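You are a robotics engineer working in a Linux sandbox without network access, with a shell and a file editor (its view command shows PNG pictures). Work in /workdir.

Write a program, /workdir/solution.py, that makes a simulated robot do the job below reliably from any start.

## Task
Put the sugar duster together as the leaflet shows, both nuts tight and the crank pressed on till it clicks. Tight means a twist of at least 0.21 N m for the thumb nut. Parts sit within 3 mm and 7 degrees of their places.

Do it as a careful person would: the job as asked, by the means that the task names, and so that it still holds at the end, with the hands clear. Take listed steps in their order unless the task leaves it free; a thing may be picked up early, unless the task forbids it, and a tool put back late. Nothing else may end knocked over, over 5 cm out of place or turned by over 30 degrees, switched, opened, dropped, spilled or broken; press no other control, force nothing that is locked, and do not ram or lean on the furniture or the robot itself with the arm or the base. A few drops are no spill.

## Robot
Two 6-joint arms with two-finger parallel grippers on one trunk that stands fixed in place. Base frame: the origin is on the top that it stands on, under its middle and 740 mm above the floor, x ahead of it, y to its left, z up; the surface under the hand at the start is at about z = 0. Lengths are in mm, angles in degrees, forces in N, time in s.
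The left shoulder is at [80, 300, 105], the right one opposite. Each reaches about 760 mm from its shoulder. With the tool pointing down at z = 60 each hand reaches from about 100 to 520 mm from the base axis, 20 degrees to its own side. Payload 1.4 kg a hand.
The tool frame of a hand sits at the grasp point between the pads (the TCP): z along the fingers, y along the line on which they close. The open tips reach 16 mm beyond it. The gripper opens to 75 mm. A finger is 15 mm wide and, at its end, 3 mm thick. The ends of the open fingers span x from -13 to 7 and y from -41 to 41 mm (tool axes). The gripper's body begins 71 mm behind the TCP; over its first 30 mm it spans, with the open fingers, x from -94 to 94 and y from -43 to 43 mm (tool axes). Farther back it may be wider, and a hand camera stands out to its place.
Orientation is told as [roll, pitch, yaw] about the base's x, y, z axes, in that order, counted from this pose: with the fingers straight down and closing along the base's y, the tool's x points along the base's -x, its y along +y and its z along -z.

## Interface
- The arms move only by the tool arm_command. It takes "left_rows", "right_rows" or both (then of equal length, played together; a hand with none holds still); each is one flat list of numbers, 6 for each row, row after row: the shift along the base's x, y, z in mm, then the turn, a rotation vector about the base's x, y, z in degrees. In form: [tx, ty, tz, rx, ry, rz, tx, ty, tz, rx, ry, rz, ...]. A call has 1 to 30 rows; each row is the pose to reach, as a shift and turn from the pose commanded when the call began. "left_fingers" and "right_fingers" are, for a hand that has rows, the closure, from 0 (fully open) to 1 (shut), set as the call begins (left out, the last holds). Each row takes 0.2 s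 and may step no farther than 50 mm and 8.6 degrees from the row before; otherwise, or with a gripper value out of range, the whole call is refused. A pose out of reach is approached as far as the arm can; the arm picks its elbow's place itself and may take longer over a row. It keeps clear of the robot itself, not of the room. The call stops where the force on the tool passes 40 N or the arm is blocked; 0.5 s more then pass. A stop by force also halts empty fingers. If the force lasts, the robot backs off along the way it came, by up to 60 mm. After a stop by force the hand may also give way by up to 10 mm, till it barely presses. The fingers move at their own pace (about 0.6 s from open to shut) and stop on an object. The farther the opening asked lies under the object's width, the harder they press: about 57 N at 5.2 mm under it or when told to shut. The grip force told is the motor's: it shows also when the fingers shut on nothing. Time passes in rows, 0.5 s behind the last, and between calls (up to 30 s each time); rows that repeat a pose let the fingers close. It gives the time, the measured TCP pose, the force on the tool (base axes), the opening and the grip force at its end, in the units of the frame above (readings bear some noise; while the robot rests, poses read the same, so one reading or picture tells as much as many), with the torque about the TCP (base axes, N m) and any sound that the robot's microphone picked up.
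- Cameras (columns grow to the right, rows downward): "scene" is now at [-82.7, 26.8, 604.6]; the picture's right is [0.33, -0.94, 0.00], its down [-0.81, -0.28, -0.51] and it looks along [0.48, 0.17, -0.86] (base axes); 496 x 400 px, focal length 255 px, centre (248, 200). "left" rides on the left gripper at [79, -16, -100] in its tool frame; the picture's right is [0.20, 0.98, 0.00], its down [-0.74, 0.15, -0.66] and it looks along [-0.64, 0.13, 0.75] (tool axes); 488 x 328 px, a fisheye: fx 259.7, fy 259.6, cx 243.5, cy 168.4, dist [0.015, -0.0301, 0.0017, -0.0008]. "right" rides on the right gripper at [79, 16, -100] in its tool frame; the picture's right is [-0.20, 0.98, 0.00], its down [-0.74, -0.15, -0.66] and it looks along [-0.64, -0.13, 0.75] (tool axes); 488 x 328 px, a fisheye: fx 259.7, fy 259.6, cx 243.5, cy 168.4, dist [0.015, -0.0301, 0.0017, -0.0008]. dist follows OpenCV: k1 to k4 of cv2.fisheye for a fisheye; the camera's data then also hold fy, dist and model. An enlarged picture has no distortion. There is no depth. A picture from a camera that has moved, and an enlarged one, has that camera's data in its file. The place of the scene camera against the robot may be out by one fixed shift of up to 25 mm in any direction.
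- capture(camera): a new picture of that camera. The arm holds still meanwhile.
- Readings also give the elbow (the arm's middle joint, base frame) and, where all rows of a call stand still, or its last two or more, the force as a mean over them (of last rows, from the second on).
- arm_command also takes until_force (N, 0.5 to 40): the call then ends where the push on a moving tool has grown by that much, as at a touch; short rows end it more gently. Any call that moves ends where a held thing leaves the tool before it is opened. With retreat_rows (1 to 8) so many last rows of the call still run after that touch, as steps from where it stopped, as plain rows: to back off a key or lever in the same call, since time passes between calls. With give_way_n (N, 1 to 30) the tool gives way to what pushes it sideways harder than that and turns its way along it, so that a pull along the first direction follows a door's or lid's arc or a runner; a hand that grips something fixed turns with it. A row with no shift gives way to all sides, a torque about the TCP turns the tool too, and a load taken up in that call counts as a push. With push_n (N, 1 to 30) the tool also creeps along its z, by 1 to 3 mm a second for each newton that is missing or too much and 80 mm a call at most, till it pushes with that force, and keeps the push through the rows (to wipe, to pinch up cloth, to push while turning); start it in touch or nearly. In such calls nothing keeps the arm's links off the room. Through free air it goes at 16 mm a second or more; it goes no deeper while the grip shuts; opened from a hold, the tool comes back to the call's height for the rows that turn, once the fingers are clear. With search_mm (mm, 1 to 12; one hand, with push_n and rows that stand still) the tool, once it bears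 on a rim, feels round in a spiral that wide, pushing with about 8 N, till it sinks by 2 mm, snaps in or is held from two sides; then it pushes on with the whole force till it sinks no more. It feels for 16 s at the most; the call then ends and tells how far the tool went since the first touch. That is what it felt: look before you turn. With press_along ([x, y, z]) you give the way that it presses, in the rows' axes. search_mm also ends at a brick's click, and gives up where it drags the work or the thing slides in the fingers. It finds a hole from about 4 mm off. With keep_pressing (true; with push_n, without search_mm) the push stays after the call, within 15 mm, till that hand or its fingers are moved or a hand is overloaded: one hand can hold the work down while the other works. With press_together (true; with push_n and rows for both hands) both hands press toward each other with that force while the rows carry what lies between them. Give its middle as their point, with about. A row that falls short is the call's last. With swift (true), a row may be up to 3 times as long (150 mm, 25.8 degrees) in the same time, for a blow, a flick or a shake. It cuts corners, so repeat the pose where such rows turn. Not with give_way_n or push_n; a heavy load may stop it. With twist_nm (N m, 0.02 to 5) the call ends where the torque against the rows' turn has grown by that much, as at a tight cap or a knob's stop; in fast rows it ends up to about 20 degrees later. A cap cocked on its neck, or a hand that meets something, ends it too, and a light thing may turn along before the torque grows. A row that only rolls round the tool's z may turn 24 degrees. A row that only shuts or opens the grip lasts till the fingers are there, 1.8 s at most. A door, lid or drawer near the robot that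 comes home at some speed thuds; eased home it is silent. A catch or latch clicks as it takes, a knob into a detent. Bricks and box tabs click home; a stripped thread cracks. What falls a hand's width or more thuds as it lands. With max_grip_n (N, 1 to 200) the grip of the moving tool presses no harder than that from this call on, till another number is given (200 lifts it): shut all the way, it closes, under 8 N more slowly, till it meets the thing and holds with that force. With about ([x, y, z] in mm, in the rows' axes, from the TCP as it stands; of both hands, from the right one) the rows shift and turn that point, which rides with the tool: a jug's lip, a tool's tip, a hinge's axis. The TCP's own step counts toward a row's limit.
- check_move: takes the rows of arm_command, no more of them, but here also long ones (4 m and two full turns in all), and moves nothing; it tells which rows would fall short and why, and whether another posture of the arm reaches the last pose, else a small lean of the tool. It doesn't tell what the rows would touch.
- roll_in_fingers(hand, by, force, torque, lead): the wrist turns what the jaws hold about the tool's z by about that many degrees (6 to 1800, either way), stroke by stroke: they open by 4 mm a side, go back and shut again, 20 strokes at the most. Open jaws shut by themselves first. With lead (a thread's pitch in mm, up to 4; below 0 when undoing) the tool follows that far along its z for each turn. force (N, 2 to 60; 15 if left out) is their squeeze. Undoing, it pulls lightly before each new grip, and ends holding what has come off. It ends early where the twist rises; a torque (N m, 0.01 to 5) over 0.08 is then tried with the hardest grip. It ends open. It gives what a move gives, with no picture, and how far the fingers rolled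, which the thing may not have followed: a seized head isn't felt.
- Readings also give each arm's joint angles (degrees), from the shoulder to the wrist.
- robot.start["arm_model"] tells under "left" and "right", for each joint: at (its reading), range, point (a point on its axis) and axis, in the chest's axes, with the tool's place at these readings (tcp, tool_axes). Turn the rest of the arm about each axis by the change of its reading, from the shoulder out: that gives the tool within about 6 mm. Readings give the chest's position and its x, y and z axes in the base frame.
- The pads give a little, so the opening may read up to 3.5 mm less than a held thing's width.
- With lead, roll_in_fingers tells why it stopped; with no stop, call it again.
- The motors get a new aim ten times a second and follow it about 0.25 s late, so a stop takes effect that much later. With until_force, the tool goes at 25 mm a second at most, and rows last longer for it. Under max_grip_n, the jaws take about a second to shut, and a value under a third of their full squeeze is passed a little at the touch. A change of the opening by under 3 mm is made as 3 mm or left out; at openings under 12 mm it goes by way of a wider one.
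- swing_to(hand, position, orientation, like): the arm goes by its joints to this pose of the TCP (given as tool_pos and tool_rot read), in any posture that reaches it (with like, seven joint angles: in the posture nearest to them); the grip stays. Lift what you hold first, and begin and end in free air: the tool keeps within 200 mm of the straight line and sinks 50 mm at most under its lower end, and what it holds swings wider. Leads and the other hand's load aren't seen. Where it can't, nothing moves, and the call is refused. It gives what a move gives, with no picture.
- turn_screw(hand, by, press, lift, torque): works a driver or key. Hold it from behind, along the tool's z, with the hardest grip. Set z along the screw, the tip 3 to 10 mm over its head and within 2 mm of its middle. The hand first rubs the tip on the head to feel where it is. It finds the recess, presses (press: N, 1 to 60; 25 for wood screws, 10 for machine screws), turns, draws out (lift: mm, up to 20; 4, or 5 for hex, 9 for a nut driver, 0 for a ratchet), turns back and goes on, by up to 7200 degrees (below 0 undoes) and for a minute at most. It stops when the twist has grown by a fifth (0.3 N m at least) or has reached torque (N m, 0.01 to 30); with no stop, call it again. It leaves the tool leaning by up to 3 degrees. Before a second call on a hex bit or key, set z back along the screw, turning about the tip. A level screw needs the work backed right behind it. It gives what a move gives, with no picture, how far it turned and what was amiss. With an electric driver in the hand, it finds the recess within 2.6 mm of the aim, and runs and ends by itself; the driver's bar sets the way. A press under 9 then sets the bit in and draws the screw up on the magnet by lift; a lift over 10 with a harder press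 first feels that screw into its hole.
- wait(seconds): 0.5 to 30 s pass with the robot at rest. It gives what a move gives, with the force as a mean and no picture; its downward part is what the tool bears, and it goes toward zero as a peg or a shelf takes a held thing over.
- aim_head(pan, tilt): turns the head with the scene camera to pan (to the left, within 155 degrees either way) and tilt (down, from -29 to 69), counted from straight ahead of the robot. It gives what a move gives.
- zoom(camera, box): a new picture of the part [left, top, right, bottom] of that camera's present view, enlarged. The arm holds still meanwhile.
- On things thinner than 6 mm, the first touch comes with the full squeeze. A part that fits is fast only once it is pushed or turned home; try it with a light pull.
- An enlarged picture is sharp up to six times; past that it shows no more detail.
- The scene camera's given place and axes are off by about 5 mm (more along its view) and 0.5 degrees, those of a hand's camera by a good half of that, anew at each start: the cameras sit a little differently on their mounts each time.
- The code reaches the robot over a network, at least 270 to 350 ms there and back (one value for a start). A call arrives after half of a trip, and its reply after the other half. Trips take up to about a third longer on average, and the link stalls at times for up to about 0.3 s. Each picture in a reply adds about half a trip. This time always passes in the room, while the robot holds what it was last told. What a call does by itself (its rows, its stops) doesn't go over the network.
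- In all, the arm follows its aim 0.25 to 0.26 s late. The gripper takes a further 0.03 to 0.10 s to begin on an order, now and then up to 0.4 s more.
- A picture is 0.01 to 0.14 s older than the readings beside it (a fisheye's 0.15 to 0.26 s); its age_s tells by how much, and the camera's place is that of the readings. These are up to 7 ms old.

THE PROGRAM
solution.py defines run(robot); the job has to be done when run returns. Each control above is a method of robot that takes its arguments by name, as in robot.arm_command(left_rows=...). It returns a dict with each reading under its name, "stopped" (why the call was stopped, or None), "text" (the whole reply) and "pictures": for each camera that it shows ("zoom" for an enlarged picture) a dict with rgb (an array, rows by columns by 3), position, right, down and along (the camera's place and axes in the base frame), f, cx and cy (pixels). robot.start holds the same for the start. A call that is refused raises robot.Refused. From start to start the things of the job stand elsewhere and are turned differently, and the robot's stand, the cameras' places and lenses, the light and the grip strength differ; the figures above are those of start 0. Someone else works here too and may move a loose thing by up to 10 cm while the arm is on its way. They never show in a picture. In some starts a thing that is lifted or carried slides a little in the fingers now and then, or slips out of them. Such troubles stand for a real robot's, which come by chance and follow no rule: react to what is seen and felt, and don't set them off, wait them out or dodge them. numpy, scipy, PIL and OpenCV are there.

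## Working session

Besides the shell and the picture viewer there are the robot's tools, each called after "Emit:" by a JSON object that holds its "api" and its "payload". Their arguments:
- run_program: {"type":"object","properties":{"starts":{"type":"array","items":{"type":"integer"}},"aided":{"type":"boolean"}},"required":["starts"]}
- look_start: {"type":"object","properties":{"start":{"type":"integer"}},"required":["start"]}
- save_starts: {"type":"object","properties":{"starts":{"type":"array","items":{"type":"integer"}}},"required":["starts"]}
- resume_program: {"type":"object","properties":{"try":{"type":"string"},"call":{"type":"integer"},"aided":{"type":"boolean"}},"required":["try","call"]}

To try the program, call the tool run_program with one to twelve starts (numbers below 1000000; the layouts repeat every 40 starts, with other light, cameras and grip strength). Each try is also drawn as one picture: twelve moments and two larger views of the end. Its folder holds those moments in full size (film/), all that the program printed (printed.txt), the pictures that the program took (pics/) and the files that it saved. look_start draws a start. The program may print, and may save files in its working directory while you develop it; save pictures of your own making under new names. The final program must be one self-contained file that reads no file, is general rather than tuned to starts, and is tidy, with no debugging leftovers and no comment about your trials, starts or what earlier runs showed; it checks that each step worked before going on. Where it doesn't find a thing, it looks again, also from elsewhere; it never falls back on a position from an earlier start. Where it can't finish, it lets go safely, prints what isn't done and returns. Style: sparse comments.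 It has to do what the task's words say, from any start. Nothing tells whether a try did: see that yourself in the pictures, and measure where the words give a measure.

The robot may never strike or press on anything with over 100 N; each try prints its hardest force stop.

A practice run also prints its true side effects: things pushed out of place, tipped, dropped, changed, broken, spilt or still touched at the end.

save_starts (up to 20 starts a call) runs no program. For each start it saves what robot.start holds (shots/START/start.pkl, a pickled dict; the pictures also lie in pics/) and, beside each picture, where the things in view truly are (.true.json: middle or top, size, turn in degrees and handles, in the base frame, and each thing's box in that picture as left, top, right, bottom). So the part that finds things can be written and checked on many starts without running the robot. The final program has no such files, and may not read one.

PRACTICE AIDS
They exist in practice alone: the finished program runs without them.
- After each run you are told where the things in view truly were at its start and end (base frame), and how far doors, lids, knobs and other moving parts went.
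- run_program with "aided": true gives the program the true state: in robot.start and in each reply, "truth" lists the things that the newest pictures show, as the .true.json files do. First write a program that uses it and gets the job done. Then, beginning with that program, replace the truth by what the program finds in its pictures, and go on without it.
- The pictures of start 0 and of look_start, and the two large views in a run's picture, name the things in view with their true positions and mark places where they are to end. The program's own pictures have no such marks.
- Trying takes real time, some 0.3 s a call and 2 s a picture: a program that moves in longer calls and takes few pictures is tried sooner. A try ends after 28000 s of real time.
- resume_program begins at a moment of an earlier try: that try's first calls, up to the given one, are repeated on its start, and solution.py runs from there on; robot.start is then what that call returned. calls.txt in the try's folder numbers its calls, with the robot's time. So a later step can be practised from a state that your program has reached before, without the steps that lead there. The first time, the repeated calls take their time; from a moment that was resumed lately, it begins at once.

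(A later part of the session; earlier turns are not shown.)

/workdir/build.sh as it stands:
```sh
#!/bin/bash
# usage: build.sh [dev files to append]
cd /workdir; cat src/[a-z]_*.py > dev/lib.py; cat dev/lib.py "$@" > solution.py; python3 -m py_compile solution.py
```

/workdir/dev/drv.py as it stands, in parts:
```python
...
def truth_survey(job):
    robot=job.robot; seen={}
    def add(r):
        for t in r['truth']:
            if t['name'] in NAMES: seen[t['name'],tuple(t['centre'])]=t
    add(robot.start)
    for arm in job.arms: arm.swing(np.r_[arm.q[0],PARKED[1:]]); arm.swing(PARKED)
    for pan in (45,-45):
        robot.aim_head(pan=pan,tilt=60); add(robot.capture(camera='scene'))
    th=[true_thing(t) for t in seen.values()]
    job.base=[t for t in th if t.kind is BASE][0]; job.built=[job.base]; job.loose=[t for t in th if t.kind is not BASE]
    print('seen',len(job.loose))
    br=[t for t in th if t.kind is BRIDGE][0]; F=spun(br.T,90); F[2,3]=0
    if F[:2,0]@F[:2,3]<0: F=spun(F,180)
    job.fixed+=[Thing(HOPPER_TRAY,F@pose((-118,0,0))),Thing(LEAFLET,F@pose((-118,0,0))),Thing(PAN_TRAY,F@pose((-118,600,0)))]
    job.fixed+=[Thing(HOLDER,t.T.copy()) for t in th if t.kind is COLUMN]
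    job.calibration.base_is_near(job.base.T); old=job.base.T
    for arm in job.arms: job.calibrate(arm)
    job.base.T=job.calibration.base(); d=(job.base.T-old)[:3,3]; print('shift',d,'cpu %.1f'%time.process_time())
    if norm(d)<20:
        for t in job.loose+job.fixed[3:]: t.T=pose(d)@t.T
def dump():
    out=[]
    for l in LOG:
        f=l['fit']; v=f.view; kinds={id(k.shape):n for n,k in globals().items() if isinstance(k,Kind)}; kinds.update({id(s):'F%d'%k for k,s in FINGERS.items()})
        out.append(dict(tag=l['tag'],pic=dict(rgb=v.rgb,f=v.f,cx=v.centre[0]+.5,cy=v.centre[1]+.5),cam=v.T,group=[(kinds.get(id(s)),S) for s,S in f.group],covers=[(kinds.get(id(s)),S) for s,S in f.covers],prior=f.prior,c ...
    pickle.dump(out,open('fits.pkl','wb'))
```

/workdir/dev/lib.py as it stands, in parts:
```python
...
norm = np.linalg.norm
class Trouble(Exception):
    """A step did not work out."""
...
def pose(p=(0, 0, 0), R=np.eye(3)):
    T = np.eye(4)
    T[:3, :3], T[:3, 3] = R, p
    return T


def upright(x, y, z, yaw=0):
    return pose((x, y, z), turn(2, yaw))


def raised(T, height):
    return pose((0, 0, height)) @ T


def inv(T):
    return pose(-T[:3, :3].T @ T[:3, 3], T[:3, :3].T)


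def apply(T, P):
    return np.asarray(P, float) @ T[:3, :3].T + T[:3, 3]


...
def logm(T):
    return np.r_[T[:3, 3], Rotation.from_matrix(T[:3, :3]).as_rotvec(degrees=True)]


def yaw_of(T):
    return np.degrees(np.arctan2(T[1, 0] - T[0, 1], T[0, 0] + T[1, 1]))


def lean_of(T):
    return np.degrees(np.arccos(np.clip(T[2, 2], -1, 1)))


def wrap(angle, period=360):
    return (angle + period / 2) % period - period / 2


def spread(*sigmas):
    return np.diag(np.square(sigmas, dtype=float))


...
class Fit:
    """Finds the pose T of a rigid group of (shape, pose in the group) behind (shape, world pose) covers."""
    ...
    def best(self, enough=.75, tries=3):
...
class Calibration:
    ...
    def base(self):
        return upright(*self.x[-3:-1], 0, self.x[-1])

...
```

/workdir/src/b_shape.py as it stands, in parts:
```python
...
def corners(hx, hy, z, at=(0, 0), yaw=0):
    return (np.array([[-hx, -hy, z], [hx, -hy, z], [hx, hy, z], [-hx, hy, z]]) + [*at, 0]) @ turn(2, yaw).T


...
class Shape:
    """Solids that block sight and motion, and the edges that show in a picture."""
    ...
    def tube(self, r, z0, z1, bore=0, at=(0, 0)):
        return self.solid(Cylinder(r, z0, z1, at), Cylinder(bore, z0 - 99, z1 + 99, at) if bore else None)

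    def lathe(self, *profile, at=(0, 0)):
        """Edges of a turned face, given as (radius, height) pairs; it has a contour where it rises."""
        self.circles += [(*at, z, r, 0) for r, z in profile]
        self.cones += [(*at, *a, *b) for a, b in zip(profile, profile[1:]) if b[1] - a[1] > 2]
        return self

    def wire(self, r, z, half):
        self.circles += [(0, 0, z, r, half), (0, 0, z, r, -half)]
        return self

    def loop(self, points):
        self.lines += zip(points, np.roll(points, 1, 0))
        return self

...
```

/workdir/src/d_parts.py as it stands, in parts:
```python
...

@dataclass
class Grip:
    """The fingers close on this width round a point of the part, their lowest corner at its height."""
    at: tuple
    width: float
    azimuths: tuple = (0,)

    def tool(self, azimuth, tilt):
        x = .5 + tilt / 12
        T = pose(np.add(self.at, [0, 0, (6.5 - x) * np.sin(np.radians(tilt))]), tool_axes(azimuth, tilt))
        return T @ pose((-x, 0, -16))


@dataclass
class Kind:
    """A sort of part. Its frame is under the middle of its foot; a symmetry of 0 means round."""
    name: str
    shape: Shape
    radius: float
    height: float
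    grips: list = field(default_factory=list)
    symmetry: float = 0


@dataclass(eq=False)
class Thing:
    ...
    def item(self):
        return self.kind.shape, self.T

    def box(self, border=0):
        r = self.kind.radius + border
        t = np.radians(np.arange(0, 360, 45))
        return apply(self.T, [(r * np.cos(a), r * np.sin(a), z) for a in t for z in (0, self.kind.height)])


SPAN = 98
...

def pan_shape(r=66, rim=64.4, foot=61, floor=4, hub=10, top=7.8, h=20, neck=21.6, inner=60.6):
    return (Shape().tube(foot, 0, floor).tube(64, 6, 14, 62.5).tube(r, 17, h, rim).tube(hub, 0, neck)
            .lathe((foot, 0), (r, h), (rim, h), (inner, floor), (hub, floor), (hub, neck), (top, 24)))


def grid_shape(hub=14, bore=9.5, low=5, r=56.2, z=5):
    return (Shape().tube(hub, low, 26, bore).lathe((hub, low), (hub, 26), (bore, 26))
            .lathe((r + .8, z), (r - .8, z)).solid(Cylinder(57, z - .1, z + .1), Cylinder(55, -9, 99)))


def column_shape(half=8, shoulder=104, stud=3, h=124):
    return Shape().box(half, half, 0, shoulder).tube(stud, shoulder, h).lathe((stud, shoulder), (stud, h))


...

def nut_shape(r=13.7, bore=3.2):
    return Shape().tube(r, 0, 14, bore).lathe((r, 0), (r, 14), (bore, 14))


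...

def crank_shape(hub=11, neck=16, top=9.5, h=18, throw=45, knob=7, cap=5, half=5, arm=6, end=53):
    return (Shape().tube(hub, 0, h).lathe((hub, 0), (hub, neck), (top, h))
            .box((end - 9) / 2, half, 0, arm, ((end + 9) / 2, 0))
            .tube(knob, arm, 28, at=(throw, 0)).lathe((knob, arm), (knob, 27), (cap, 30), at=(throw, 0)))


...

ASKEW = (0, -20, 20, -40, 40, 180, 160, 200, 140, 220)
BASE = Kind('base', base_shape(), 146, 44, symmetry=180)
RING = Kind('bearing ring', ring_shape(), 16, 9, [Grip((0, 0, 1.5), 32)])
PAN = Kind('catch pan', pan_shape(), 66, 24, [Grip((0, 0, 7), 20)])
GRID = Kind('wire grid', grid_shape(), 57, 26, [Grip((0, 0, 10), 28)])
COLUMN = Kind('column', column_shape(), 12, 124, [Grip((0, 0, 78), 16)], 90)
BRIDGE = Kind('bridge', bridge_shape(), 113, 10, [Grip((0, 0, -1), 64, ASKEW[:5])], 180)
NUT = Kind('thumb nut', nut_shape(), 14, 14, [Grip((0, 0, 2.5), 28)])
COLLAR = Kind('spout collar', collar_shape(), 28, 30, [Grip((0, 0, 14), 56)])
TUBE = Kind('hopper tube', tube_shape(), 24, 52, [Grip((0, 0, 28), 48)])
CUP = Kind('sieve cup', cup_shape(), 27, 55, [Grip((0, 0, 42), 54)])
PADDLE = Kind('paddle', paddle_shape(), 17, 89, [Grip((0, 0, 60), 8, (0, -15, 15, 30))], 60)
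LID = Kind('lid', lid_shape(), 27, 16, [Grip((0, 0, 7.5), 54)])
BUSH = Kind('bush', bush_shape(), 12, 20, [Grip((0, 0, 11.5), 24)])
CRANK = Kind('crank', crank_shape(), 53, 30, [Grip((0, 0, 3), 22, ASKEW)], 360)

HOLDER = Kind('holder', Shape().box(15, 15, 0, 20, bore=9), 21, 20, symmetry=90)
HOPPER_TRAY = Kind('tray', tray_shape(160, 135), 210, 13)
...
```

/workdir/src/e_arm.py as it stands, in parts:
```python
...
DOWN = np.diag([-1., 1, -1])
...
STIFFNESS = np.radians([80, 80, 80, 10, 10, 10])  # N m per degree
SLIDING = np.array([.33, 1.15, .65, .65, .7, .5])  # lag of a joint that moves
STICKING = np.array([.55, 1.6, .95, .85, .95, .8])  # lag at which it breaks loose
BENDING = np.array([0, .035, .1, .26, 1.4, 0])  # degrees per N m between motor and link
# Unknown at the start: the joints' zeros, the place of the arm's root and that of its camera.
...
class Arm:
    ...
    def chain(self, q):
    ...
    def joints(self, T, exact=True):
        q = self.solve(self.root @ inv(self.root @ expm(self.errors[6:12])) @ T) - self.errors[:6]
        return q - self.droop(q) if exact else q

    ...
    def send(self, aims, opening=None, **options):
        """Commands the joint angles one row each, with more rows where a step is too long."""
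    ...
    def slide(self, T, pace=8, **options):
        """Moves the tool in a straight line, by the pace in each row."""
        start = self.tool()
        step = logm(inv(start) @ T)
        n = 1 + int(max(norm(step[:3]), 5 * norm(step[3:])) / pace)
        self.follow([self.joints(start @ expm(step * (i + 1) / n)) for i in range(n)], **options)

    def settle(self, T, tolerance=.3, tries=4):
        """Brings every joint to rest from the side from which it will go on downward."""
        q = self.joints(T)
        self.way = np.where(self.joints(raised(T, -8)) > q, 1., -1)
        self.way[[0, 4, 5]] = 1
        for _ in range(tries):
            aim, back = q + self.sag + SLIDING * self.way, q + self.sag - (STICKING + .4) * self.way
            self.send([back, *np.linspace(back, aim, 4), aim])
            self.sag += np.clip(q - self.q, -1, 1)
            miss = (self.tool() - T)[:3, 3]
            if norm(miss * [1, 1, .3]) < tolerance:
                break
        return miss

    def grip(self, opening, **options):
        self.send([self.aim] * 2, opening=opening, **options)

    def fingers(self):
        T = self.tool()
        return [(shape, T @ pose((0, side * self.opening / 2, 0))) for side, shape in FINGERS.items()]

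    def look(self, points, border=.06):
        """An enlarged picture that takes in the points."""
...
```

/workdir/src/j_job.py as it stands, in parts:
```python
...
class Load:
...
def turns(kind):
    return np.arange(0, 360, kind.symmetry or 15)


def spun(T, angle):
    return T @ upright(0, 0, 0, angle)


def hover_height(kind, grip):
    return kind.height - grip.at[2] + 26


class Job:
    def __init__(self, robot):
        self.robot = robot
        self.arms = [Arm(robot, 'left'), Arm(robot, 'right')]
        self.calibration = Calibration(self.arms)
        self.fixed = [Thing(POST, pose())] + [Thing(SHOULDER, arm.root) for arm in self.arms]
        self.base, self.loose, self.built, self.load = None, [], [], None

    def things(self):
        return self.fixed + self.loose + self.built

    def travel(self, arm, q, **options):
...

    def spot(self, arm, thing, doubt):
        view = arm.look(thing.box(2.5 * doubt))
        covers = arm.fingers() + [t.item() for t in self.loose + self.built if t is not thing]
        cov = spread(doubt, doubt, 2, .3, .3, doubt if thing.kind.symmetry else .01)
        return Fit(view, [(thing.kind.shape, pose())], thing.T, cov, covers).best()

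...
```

View /workdir/m1.png

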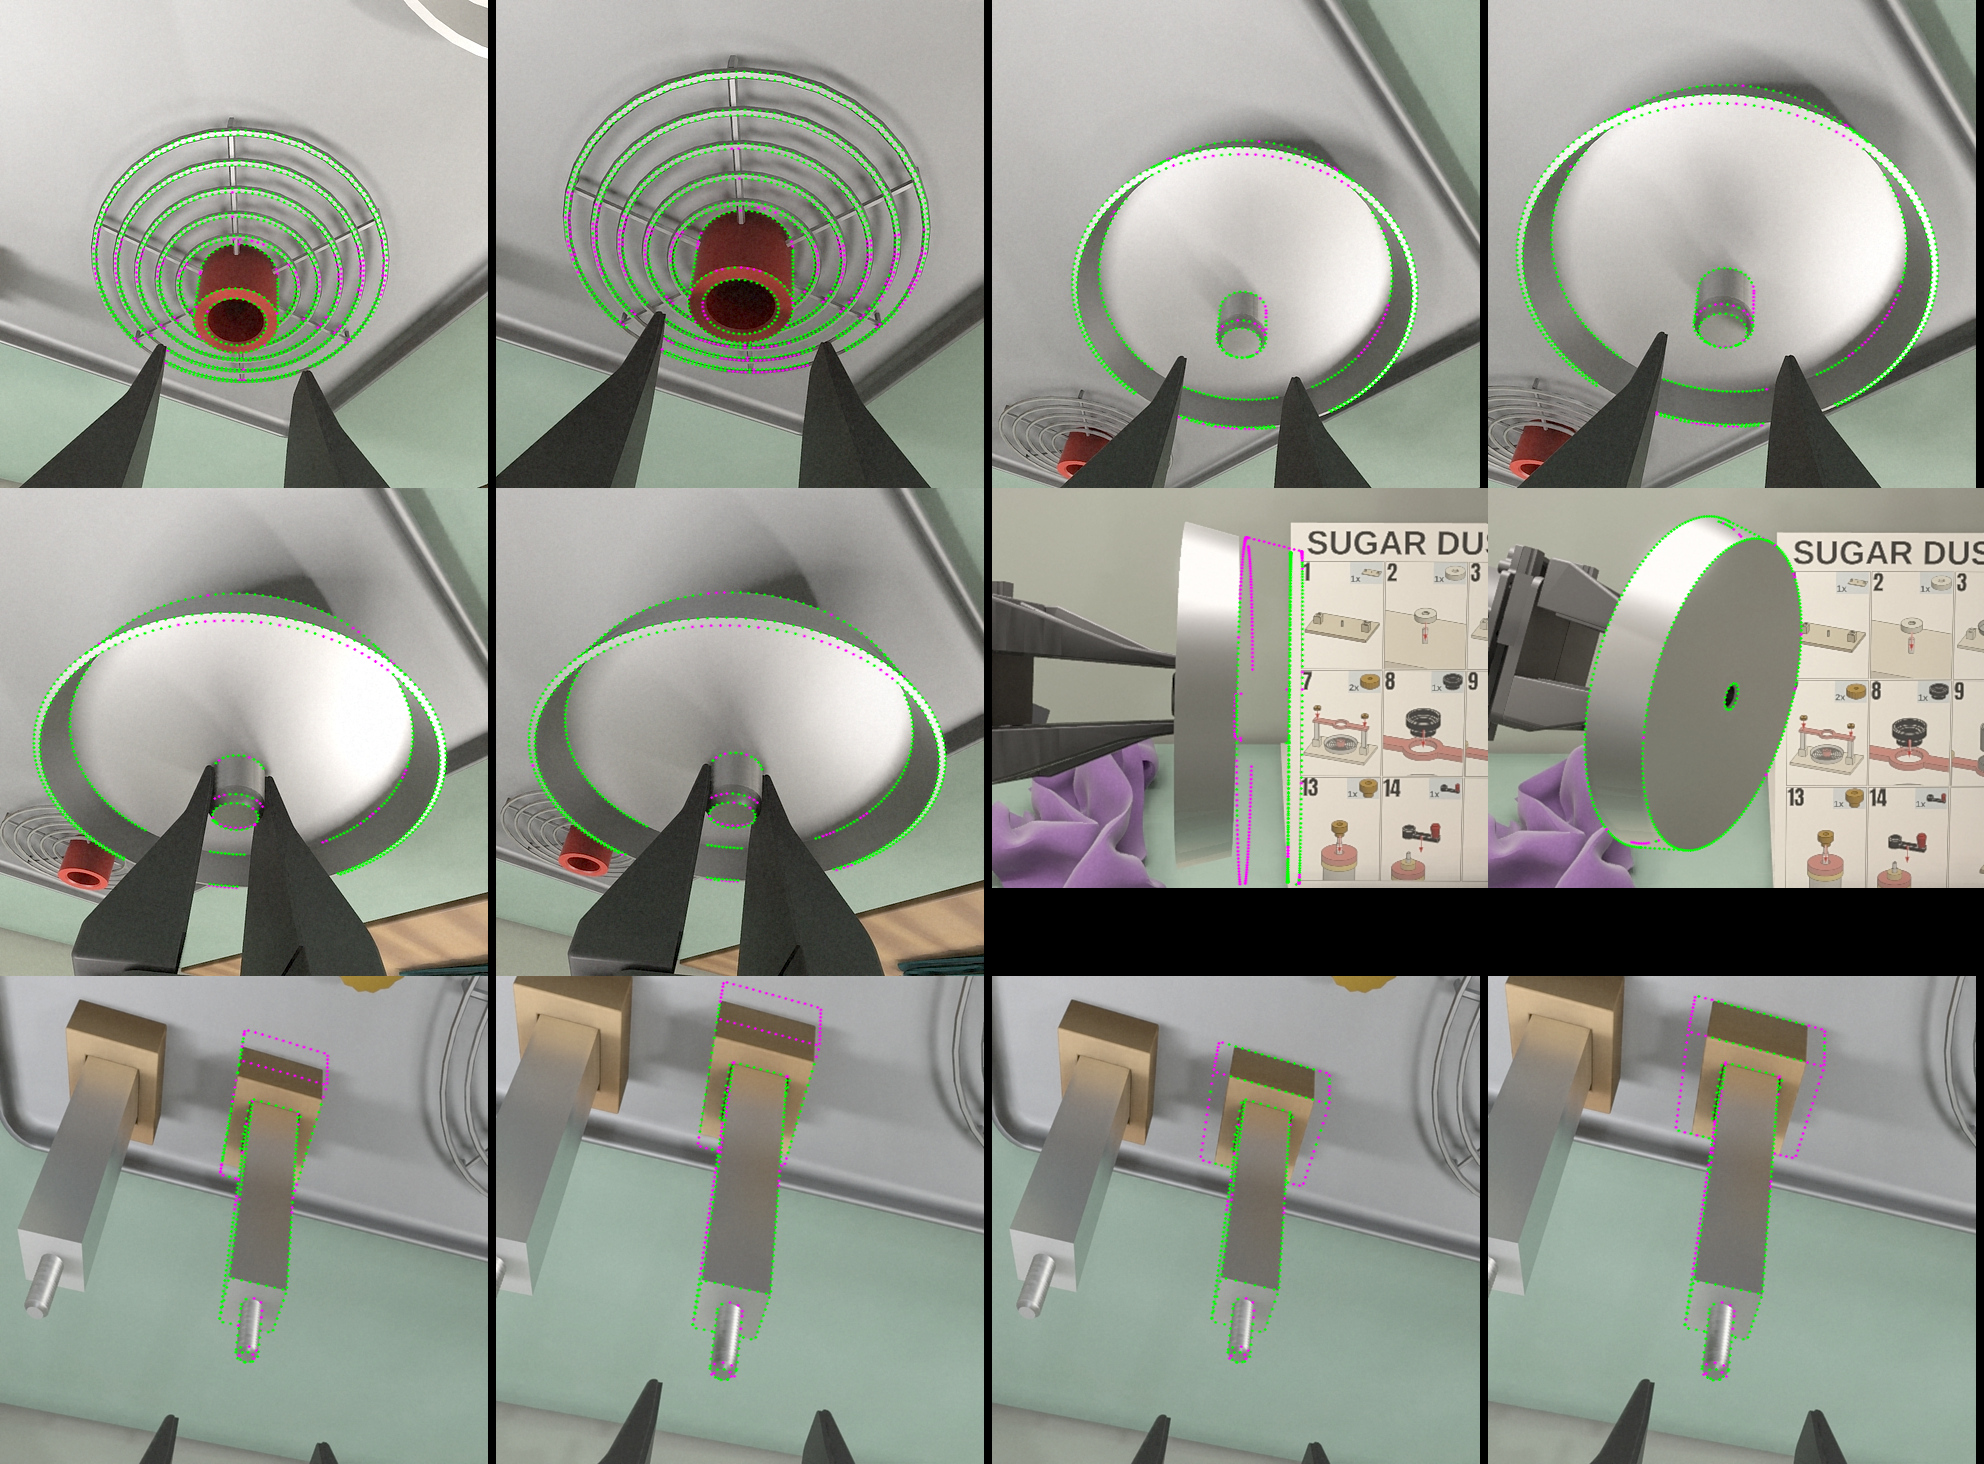

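```bash
cd /workdir && python3 - <<'EOF'
import re
p='src/d_parts.py'; s=open(p).read()
def rep(name,new):
    global s
    s,n=re.subn(r'def %s\(.*?\n\n\n'%name,new.strip('\n')+'\n\n\n',s,count=1,flags=re.S); assert n==1,name
rep('pan_shape','''
def pan_shape():
    return (Shape().tube(61, 0, 4).tube(62.4, 6, 14, 62).tube(65.7, 19, 20, 64.4).tube(10, 0, 22)
            .lathe((61, 0), (66, 20), (64.4, 20), (60.5, 4), (10, 4), (10, 22), (8, 24)))
''')
rep('grid_shape','''
def grid_shape():
    shape = Shape().tube(16, 0, 26, 11.5).lathe((16, 0), (16, 26), (11.5, 26)).tube(57, 7.7, 7.75, 55)
    for r in np.linspace(23.5, 56, 5):
        shape.wire(r, 7.75, .6)
    return shape
''')
rep('column_shape','''
def column_shape():
    return Shape().box(8, 8, 2, 105).loop(corners(8, 8, 2)).tube(2.9, 105, 123).lathe((2.9, 105), (2.9, 123), (2, 124))
''')
rep('nut_shape','''
def nut_shape():
    return Shape().tube(7.7, 0, 4).tube(13.7, 4, 14, 3.25).lathe((7.7, 0), (7.7, 4), (13.7, 4), (13.7, 14), (3.25, 14))
''')
rep('crank_shape','''
def crank_shape():
    return (Shape().tube(11, 0, 15.2).tube(9, 15, 17.3).lathe((11, 0), (11, 15.2), (9.1, 17.3))
            .box(21.5, 6, 0, 7, (30.5, 0)).tube(5.7, 7, 29.5, at=(46, 0)).tube(7.5, 22, 26, at=(46, 0))
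            .lathe((5.7, 7), (8, 25.5), (6, 29.5), at=(46, 0)))
''')
s=s.replace("[Grip((0, 0, 10), 28)]","[Grip((0, 0, 11), 32)]").replace("Shape().box(15, 15, 0, 20, bore=9)","Shape().box(14.5, 14.5, 0, 20, bore=9).loop(corners(14.5, 14.5, 0))")
s=s.replace("ASKEW = (0, -20, 20, -40, 40, 180, 160, 200, 140, 220)","ASKEW = (0, -20, 20, -35, 35, -48, 48)")
s=s.replace("64, ASKEW[:5])","64, ASKEW)").replace("22, ASKEW)], 360)","22, ASKEW + tuple(a + 180 for a in ASKEW))], 360)")
s=s.replace("    symmetry: float = 0\n","    symmetry: float = 0\n    squeeze: float = 200\n")
s=s.replace("[Grip((0, 0, 42), 54)])","[Grip((0, 0, 45), 54)], squeeze=20)")
open(p,'w').write(s)

p='src/e_arm.py'; s=open(p).read()
i=s.index("    def settle("); j=s.index("    def grip(")
s=s[:i]+'''    def rates(self, point):
        """How far a point that rides with the tool moves and turns for a degree of each joint."""
        _, P, hinges = self.chain(self.q + self.errors[:6])
        return np.r_[np.radians(np.cross(hinges, point - self.errors[6:9] - P)).T, hinges.T]

    def miss(self, G, goal):
        T = self.tool() @ G
        return np.r_[(goal - T)[:3, 3], logm(goal @ inv(T))[3:]]

    def nudge(self, G, goal, weights, learn=True):
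        """One step of the tool's frame G toward the goal, by those joints that can make it cleanly."""
        J, miss = self.rates(goal[:3, 3]) * weights[:, None], self.miss(G, goal) * weights
        least, step = miss @ miss, np.zeros(6)
        for used in itertools.product((0, 1), repeat=6):
            trial = np.linalg.lstsq(J * used, miss, rcond=None)[0] * used
            trial = np.sign(trial) * np.maximum(np.abs(trial), LEAST_STEP)
            scatter = SCATTER * used * np.where(trial * self.way < 0, 1.5, 1) * norm(J, axis=0)
            cost = np.sum((miss - J @ trial) ** 2) + scatter @ scatter
            if cost < least:
                least, step = cost, trial
        if not step.any():
            return False
        q, way = self.q, np.sign(step)
        aim = q + self.sag + step + SLIDING * way
        self.send([q + self.sag + way * np.maximum(STICKING, SLIDING + np.abs(step) / 2), aim, aim])
        self.way = np.where(way, way, self.way)
        log('     nudge', step, 'got', self.q - q, 'miss', self.miss(G, goal))
        if learn:
            self.sag += np.abs(way) * np.clip(q + step - self.q, -.4, .4) * .6
        return True

    def approach(self, G, goal, weights, heights, tries=4):
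        """Comes down over the goal through the heights, and evens out at the last."""
        for height in heights:
            self.nudge(G, raised(goal, height), weights)
        for _ in range(tries):
            if not self.nudge(G, raised(goal, heights[-1]), weights * [1, 1, .5, 1, 1, 1]):
                break

    def lead(self, point, force, twist=0):
        """The joints' lead that makes the point press down with the force and turn with the twist."""
        J = self.rates(point)
        return (-force * np.degrees(J[2]) / 1000 + twist * J[5]) / STIFFNESS

'''+s[j:]
s=s.replace("BENDING = ","LEAST_STEP = np.array([.3, .35, .3, .2, .2, .3])\nSCATTER = np.array([.08, .1, .1, .07, .07, .1])  # of the place where a joint stops\nBENDING = ",1)
open(p,'w').write(s)

p='src/j_job.py'; s=open(p).read()
i=s.index("    def spot(")
s=s[:i]+'''    def covers(self, arm, but=()):
        held = [self.load.thing] if self.load else []
        return arm.fingers() + [t.item() for t in self.loose + self.built + held + self.holders if t not in but]

    def spot(self, arm, thing, doubt):
        view = arm.look(thing.box(2.5 * doubt))
        cov = spread(doubt, doubt, 1.5, .3, .3, doubt if thing.kind.symmetry else .01)
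        return Fit(view, [(thing.kind.shape, pose())], thing.T, cov, self.covers(arm, [thing])).best()

    def pick(self, thing, plan):
        arm, kind = plan.arm, thing.kind
        up, G = hover_height(kind, plan.grip), inv(plan.tool)
        weights = np.array([.6, .6, .6, .4, .4, .5 if kind.symmetry else .1])

        def goal():
            return upright(*thing.T[:3, 3], yaw_of(thing.T) + plan.pick_turn)

        self.travel(arm, arm.joints(raised(goal(), up) @ plan.tool), opening=plan.opening)
        for doubt, heights in ((7, [up - 14]), (2, [up - 18])):
            match = self.spot(arm, thing, doubt)
            log('  spot %.2f' % match.share, logm(inv(thing.T) @ match.T))
            if match.share < .45:
                raise Trouble(f'the {kind.name} is not where it was seen')
            thing.T = match.T
            arm.approach(G, goal(), weights, heights, 1)
        if up > 30:
            arm.slide(raised(goal(), 5) @ plan.tool, 5)
        arm.approach(G, goal(), weights, [0], 2)
        log('  at grip', arm.miss(G, goal()))
        self.load = Load(thing, plan.grip.width, inv(arm.tool()) @ spun(thing.T, plan.pick_turn))
        self.loose.remove(thing)
        arm.grip(0, max_grip_n=kind.squeeze)
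        log('  opening', arm.opening)
        if not plan.grip.width - 6 < arm.opening < plan.grip.width + 2:
            raise Trouble(f'the {kind.name} was not caught (opening {arm.opening})')
        arm.slide(raised(arm.tool(), 32), 5)

    def see_load(self, arm, view, doubt=1.):
        load, kind = self.load, self.load.thing.kind
        load.thing.T = arm.tool() @ load.T
        cov = spread(*[1.5 * doubt] * 3, doubt, doubt, 1.5 * doubt if kind.symmetry else .01)
        match = Fit(view, [(kind.shape, pose())], load.thing.T, cov, self.covers(arm, [load.thing])).best()
        log('  load %.2f/%d' % (match.share, match.count), logm(inv(load.thing.T) @ match.T))
        load.thing.T, load.T = match.T, inv(arm.tool()) @ match.T
        return match

    def move_assembly(self, T):
        shift = T @ inv(self.base.T)
        for thing in self.built:
            thing.T = shift @ thing.T

    def see_assembly(self, arm, doubt):
        """Corrects the assembly's pose to what the hand camera sees from here."""
        view = arm.look(np.vstack([apply(self.base.T, corners(125, 75, 14)), self.built[-1].box()]), .05)
        group = [(t.kind.shape, inv(self.base.T) @ t.T) for t in self.built]
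        level = upright(*self.base.T[:2, 3], 0, yaw_of(self.base.T))
        match = Fit(view, group, level, spread(doubt, doubt, 1.2, .25, .25, .4 * doubt), self.covers(arm, self.built)).best()
        log('  assembly %.2f/%d' % (match.share, match.count), logm(inv(level) @ match.T))
        if match.share < .5:
            raise Trouble('the base is not where it was seen')
        self.move_assembly(match.T)

    def see_part(self, arm, view, thing, doubt=1.):
        cov = spread(doubt, doubt, .5 * doubt, .3 * doubt, .3 * doubt, .3 * doubt if thing.kind.symmetry else .01)
        match = Fit(view, [(thing.kind.shape, pose())], thing.T, cov, self.covers(arm, [thing])).best()
        log('  %s %.2f/%d' % (thing.kind.name, match.share, match.count), logm(inv(thing.T) @ match.T))
        return match

    def bearers(self, step):
        things = [t for t in self.built if t.kind is step.on]
        if step.kind is NUT:
            return [min(things, key=lambda t: norm(t.T[:3, 3] - apply(self.base.T, [step.x, 0, 0])))]
        return things

    def seat(self, step):
        """Where the part is to end, as its bearers stand now."""
        seat = self.base.T @ pose((step.x, 0, step.z))
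        if step.on is not BASE:
            tops = np.array([apply(inv(seat) @ t.T, [0, 0, t.kind.height]) for t in self.bearers(step)])
            yaw = wrap(np.degrees(np.arctan2(*(tops[1] - tops[0])[1::-1])), 180) if len(tops) == 2 else 0
            seat = seat @ upright(*tops.mean(0)[:2], 0, yaw)
        return seat

    def sight_seat(self, arm, step, wide):
        load = self.load
        load.thing.T = arm.tool() @ load.T
        if wide:
            self.see_assembly(arm, 3)
        bearers = [] if step.on is BASE else self.bearers(step)
        mouth = Thing(step.kind, raised(self.seat(step), step.gates[-1] - 15))
        view = arm.look(np.r_[load.thing.box(3), mouth.box(3)], .03)
        self.see_load(arm, view)
        for thing in bearers:
            match = self.see_part(arm, view, thing)
            if match.share > .5 and match.count > 40:
                thing.T = match.T

    def wiggle(self, arm, aim, size):
        """Shakes the wrist round the aim, less and less."""
        t = np.arange(12) * np.pi / 2.5
        fade = size * np.linspace(1, .4, len(t))[:, None]
        shake = np.c_[np.zeros((len(t), 3)), np.cos(t), 1.2 * np.sin(t), 2 * np.cos(t + .8)] * fade
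        arm.send([*(aim + shake), aim])

    def sink(self, arm, goal, height, force=3):
        """Lowers the load along the goal's axis to the height; tells how far it stays above that."""
        G = self.load.T
        arm.slide(raised(goal, height - 1) @ inv(G), 3, learn=False)
        for size in (0, 1.6, 2.4):
            short = -arm.miss(G, raised(goal, height))[2]
            log('  sink to', height, 'short %.2f' % short, arm.miss(G, raised(goal, height)), arm.force)
            if short < 1.2:
                break
            here = arm.joints(raised(goal, height + short) @ inv(G))
            way = np.sign(arm.rates(goal[:3, 3])[2]) * [0, -1, -1, 0, 0, 0]
            aim = here + arm.sag + SLIDING * way + arm.lead(goal[:3, 3], force)
            if size:
                self.wiggle(arm, aim, size)
            else:
                arm.send([aim] * 3)
            arm.slide(raised(goal, height - 1) @ inv(G), 3, learn=False) if -arm.miss(G, raised(goal, height))[2] < short - 1.5 else None
        return -arm.miss(G, raised(goal, height))[2]

    def enter(self, step, plan):
        """Brings the load over its seat and through the gates."""
        arm, load, kind = plan.arm, self.load, step.kind
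        yaw = yaw_of(inv(self.seat(step)) @ plan.seat)
        weights = np.array([1, 1, .35, .4, .4, 1.7 if kind is BRIDGE else .4 if kind.symmetry else .1])
        self.travel(arm, arm.joints(raised(plan.seat, step.gates[0] + 16) @ inv(load.T)))
        self.sight_seat(arm, step, True)
        for gate in step.gates:
            for attempt in range(4):
                goal = spun(self.seat(step), yaw)
                arm.slide(raised(goal, gate + 11) @ inv(load.T), 4)
                self.sight_seat(arm, step, attempt > 0)
                goal = spun(self.seat(step), yaw)
                arm.approach(load.T, raised(goal, gate), weights, (6.5, 2.5))
                log('  over gate', arm.miss(load.T, raised(goal, gate)))
                arm.nudge(load.T, raised(goal, gate - 4), weights, learn=False)
                if kind is NUT or self.sink(arm, goal, gate - 5) < 2.2:
                    break
                arm.slide(raised(arm.tool(), 15), 4)
            else:
                raise Trouble(f'the {kind.name} does not go in')
        return goal

    def release(self, plan, height):
        arm, thing = plan.arm, self.load.thing
        thing.T = arm.tool() @ self.load.T
        arm.send([arm.q + arm.sag] * 2, opening=plan.opening, max_grip_n=200)
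        self.load = None
        arm.slide(raised(arm.tool(), height), 5)

    def fit(self, step, thing):
        seat = self.seat(step)
        seats = [spun(seat, a) for a in (turns(step.kind) if step.kind is not CRANK else (0, 180))]
        plan = self.plan(thing, seats, step.gates[0])
        if not plan:
            raise Trouble(f'no hand can take the {step.kind.name} to its place')
        arm = plan.arm
        log(step.kind.name, arm.hand, 'cost %.1f' % plan.cost, 'tilt %.0f' % lean_of(plan.tool @ pose(R=DOWN)), plan.opening, arm.reply['time_s'])
        self.pick(thing, plan)
        self.see_load(arm, arm.look(Thing(thing.kind, arm.tool() @ self.load.T).box(4)), 2)
        goal = self.enter(step, plan)
        if step.kind is NUT:
            raise Trouble('nut')
        self.sink(arm, goal, 0)
        self.release(plan, hover_height(step.kind, plan.grip) - 8)
        self.built.append(thing)
        thing.T = goal
        self.see_assembly(arm, 2)
        thing.T = self.see_part(arm, arm.look(thing.box(4)), thing, 3).T
        log('  PLACED', logm(inv(self.base.T) @ thing.T))
'''
s=s.replace("self.base, self.loose, self.built, self.load = None, [], [], None","self.base, self.loose, self.built, self.holders, self.load = None, [], [], [], None")
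s=s.replace("return self.fixed + self.loose + self.built","return self.fixed + self.holders + self.loose + self.built")
s=s.replace('''@dataclass
class Plan:''','''@dataclass
class Step:
    """A part's seat in the base's frame, and the heights over it at which the part has to find an opening."""
    kind: Kind
    on: Kind
    x: float
    z: float
    gates: tuple


STEPS = [Step(RING, BASE, 0, 14, (24,)), Step(PAN, BASE, 0, 23, (15,)), Step(GRID, PAN, 0, 27, (20,)),
         Step(COLUMN, BASE, -SPAN, 14, (30,)), Step(COLUMN, BASE, SPAN, 14, (30,)), Step(BRIDGE, COLUMN, 0, 119, (19,)),
         Step(NUT, COLUMN, -SPAN, 129, (9,)), Step(NUT, COLUMN, SPAN, 129, (9,)),
         Step(COLLAR, BRIDGE, 0, 113, (16,)), Step(TUBE, COLLAR, 0, 132, (11,)), Step(CUP, TUBE, 0, 138, (46,)),
         Step(PADDLE, CUP, 0, 142, (51,)), Step(LID, CUP, 0, 187, (44, 6)), Step(BUSH, PADDLE, 0, 193, (38,)),
         Step(CRANK, PADDLE, 0, 221, (10,))]


@dataclass
class Plan:''')
open(p,'w').write(s)

p='dev/drv.py'; s=open(p).read()
s=s.replace("job.fixed+=[Thing(HOLDER","job.holders+=[Thing(HOLDER").replace("for t in job.loose+job.fixed[3:]","for t in job.loose+job.holders+job.fixed[3:]")
s=s.replace("LOG=[];","LF=open('log.txt','w')\ndef log(*a): print(*a,file=LF,flush=True)\nLOG=[];")
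open(p,'w').write(s)
EOF
cat > dev/e8.py <<'EOF'
def run(robot):
    job=Job(robot); truth_survey(job)
    try:
        for step in STEPS:
            if step.kind is NUT: continue
            TAG[0]=step.kind.name; seat=job.seat(step)
            thing=min([t for t in job.loose if t.kind is step.kind],key=lambda t:norm(t.T[:3,3]-seat[:3,3]))
            job.fit(step,thing); dump()
    except Exception as e: print(TAG[0],repr(e)); log(traceback.format_exc())
    dump(); print('cpu %.0f'%time.process_time())
EOF
./build.sh dev/drv.py dev/e8.py
python3 - <<'EOF'
import json,glob
for n in range(20):
    d={}
    for f in glob.glob('/workdir/shots/%d/pics/*.true.json'%n):
        for t in json.load(open(f))['things']: d[t['name']]=t
    b=d.get('duster base'); br=d.get('hopper bridge')
    print(n,b and (b['centre'][:2],b['yaw']),br and (br['centre'][:2],br['yaw']))
EOF
```

```text
0 ([325.0, 182.0], -82.0) ([488.0, -110.0], -90.0)
1 ([346.0, 91.0], -98.0) ([488.0, -210.0], -90.0)
2 ([321.0, 183.0], -102.0) ([488.0, -110.0], -90.0)
3 ([353.0, 97.0], -89.0) ([488.0, -210.0], -90.0)
4 ([373.0, -40.0], 175.0) ([488.0, -310.0], -90.0)
5 ([374.0, -134.0], -51.0) ([706.0, -228.0], -45.0)
6 ([376.0, -213.0], -108.0) ([488.0, -510.0], -90.0)
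7 ([390.0, 173.0], 178.0) ([488.0, -110.0], -90.0)
8 ([344.0, 93.0], -92.0) ([488.0, -210.0], -90.0)
9 ([369.0, 190.0], 21.0) ([488.0, -110.0], -90.0)
10 ([380.0, 93.0], -139.0) ([488.0, -210.0], -90.0)
11 ([326.0, 188.0], -77.0) ([488.0, -110.0], -90.0)
12 ([395.0, -209.0], 156.0) ([488.0, -510.0], -90.0)
13 ([286.0, 144.0], -93.0) ([438.0, -160.0], -90.0)
14 ([299.0, 74.0], -87.0) ([488.0, -210.0], -90.0)
15 ([346.0, -217.0], 176.0) ([438.0, -560.0], -90.0)
16 ([354.0, 178.0], -98.0) ([488.0, -110.0], -90.0)
17 ([362.0, -180.0], -174.0) ([488.0, -510.0], -90.0)
18 ([373.0, 187.0], -148.0) ([488.0, -110.0], -90.0)
19 ([349.0, 85.0], -86.0) ([488.0, -210.0], -90.0)
```

Emit:
{"api": "run_program", "payload": {"starts": [0,1,7], "aided": true}}

```text
start 0: the program ran to its end; ended at 87 s after 34 calls; force stops 0; side effects: none; picture: runs/013_start0/film.png
truly, at the start (base frame, mm): duster base middle [325.0, 182.0, 22.0], turned -82.0 degrees; catch pan middle [281.0, 547.0, 16.0], turned -149.0 degrees; wire grid middle [448.0, 550.0, 17.0], turned -90.0 degrees; hopper bridge middle [488.0, -110.0, 17.0], turned -90.0 degrees; square column middle [495.0, 445.0, 66.0], turned -90.0 degrees; spout collar middle [293.0, -40.0, 19.0], turned -40.0 degrees; hopper tube middle [85.0, -72.0, 26.0], turned -3.0 degrees; sieve cup middle [269.0, -206.0, 32.0], turned 77.0 degrees; stirring paddle middle [370.0, -36.0, 49.0], turned 116.0 degrees; hopper lid middle [346.0, -198.0, 12.0], turned -6.0 degrees; shaft bush middle [421.0, -219.0, 14.0], turned 152.0 degrees; thumb nut middle [339.0, 362.0, 11.0], turned -135.0 degrees; thumb nut middle [396.0, 409.0, 11.0], turned 28.0 degrees; crank handle middle [410.0, -109.0, 19.0], turned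 -90.0 degrees; hopper tray middle [370.0, -110.0, 7.0], turned -90.0 degrees; pan tray middle [370.0, 490.0, 12.0], turned -90.0 degrees
truly, at the end (base frame, mm): duster base middle [325.0, 182.0, 22.0], turned -82.0 degrees; bearing ring middle [132.0, 396.0, 5.0], turned 101.0 degrees; catch pan middle [281.0, 547.0, 16.0], turned -149.0 degrees; wire grid middle [448.0, 550.0, 17.0], turned -90.0 degrees; hopper bridge middle [488.0, -110.0, 17.0], turned -90.0 degrees; square column middle [495.0, 445.0, 66.0], turned -90.0 degrees; square column middle [495.0, 390.0, 66.0], turned -90.0 degrees; spout collar middle [293.0, -40.0, 19.0], turned -40.0 degrees; hopper tube middle [85.0, -72.0, 26.0], turned -3.0 degrees; sieve cup middle [269.0, -206.0, 32.0], turned 77.0 degrees; stirring paddle middle [370.0, -36.0, 49.0], turned 116.0 degrees; hopper lid middle [346.0, -198.0, 12.0], turned -6.0 degrees; shaft bush middle [421.0, -219.0, 14.0], turned 152.0 degrees; thumb nut middle [339.0, 362.0, 11.0], turned -135.0 degrees; thumb nut middle [396.0, 409.0, 11.0], turned 28.0 degrees; crank handle middle [410.0, -109.0, 19.0], turned -90.0 degrees
seen 14
shift [1.41 1.68 0.  ] cpu 4.1
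bearing ring ValueError('min() iterable argument is empty')
cpu 4

start 1: the program ran to its end; ended at 215 s after 105 calls; force stops 0; side effects: none; picture: runs/013_start1/film.png
truly, at the start (base frame, mm): duster base middle [346.0, 91.0, 22.0], turned -98.0 degrees; bearing ring middle [272.0, 264.0, 9.0], turned -169.0 degrees; catch pan middle [292.0, 450.0, 16.0], turned -90.0 degrees; wire grid middle [448.0, 450.0, 17.0], turned -90.0 degrees; hopper bridge middle [488.0, -210.0, 17.0], turned -90.0 degrees; square column middle [495.0, 345.0, 66.0], turned -90.0 degrees; square column middle [495.0, 290.0, 66.0], turned -90.0 degrees; spout collar middle [164.0, -352.0, 15.0], turned -79.0 degrees; hopper tube middle [145.0, -144.0, 26.0], turned 131.0 degrees; sieve cup middle [254.0, -250.0, 32.0], turned -13.0 degrees; stirring paddle middle [361.0, -126.0, 49.0], turned -126.0 degrees; hopper lid middle [343.0, -203.0, 12.0], turned 125.0 degrees; shaft bush middle [356.0, -278.0, 14.0], turned -178.0 degrees; thumb nut middle [325.0, 320.0, 11.0], turned -90.0 degrees; thumb nut middle [368.0, 310.0, 11.0], turned 107.0 degrees; crank handle middle [427.0, -180.0, 19.0], turned 86.0 degrees
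truly, at the end (base frame, mm): duster base middle [348.0, 83.0, 22.0], turned -99.0 degrees; bearing ring middle [296.0, 164.0, 59.0], turned 40.0 degrees; catch pan middle [374.0, 350.0, 34.0], turned -94.0 degrees; wire grid middle [492.0, 346.0, 33.0], turned -90.0 degrees; hopper bridge middle [488.0, -210.0, 17.0], turned -90.0 degrees; square column middle [521.0, 258.0, 97.0], turned -88.0 degrees; square column middle [523.0, 204.0, 105.0], turned -88.0 degrees; spout collar middle [164.0, -352.0, 15.0], turned -79.0 degrees; hopper tube middle [145.0, -144.0, 26.0], turned 131.0 degrees; sieve cup middle [254.0, -250.0, 32.0], turned -13.0 degrees; stirring paddle middle [361.0, -126.0, 49.0], turned -126.0 degrees; hopper lid middle [343.0, -203.0, 12.0], turned 125.0 degrees; shaft bush middle [356.0, -278.0, 14.0], turned -178.0 degrees; thumb nut middle [356.0, 216.0, 52.0], turned -87.0 degrees; thumb nut middle [399.0, 208.0, 52.0], turned 110.0 degrees; crank handle middle [427.0, -180.0, 19.0], turned 86.0 degrees
seen 15
shift [ 8.91 -2.1   0.  ] cpu 3.9
bearing ring Trouble('the bearing ring does not go in')
cpu 8

start 7: the program ran to its end; ended at 88 s after 33 calls; force stops 0; side effects: none; picture: runs/013_start7/film.png
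truly, at the start (base frame, mm): duster base middle [390.0, 173.0, 22.0], turned 178.0 degrees; bearing ring middle [300.0, 391.0, 9.0], turned 132.0 degrees; catch pan middle [283.0, 529.0, 16.0], turned -86.0 degrees; wire grid middle [439.0, 539.0, 17.0], turned -86.0 degrees; hopper bridge middle [488.0, -110.0, 17.0], turned -90.0 degrees; square column middle [492.0, 437.0, 66.0], turned -86.0 degrees; spout collar middle [236.0, -52.0, 19.0], turned -3.0 degrees; hopper tube middle [114.0, -92.0, 26.0], turned 178.0 degrees; sieve cup middle [132.0, -176.0, 28.0], turned -23.0 degrees; stirring paddle middle [335.0, -25.0, 49.0], turned -90.0 degrees; hopper lid middle [335.0, -110.0, 12.0], turned -90.0 degrees; shaft bush middle [295.0, 14.0, 14.0], turned -83.0 degrees; thumb nut middle [361.0, 353.0, 11.0], turned -63.0 degrees; thumb nut middle [402.0, 441.0, 11.0], turned -70.0 degrees; crank handle middle [395.0, -108.0, 19.0], turned 72.0 degrees; pan tray middle [364.0, 474.0, 12.0], turned -86.0 degrees
truly, at the end (base frame, mm): duster base middle [390.0, 173.0, 22.0], turned 178.0 degrees; bearing ring middle [300.0, 391.0, 9.0], turned 132.0 degrees; catch pan middle [283.0, 529.0, 16.0], turned -86.0 degrees; wire grid middle [439.0, 539.0, 17.0], turned -86.0 degrees; hopper bridge middle [488.0, -110.0, 17.0], turned -90.0 degrees; square column middle [492.0, 437.0, 66.0], turned -86.0 degrees; square column middle [495.0, 382.0, 66.0], turned -86.0 degrees; spout collar middle [236.0, -52.0, 19.0], turned -3.0 degrees; hopper tube middle [114.0, -92.0, 26.0], turned 178.0 degrees; sieve cup middle [132.0, -176.0, 28.0], turned -23.0 degrees; stirring paddle middle [335.0, -25.0, 49.0], turned -90.0 degrees; hopper lid middle [335.0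, -110.0, 12.0], turned -90.0 degrees; shaft bush middle [295.0, 14.0, 14.0], turned -83.0 degrees; thumb nut middle [361.0, 353.0, 11.0], turned -63.0 degrees; thumb nut middle [402.0, 441.0, 11.0], turned -70.0 degrees; crank handle middle [395.0, -108.0, 19.0], turned 72.0 degrees
seen 15
shift [-4.22 -1.88  0.  ] cpu 4.8
bearing ring Trouble('no hand can take the bearing ring to its place')
cpu 5
```

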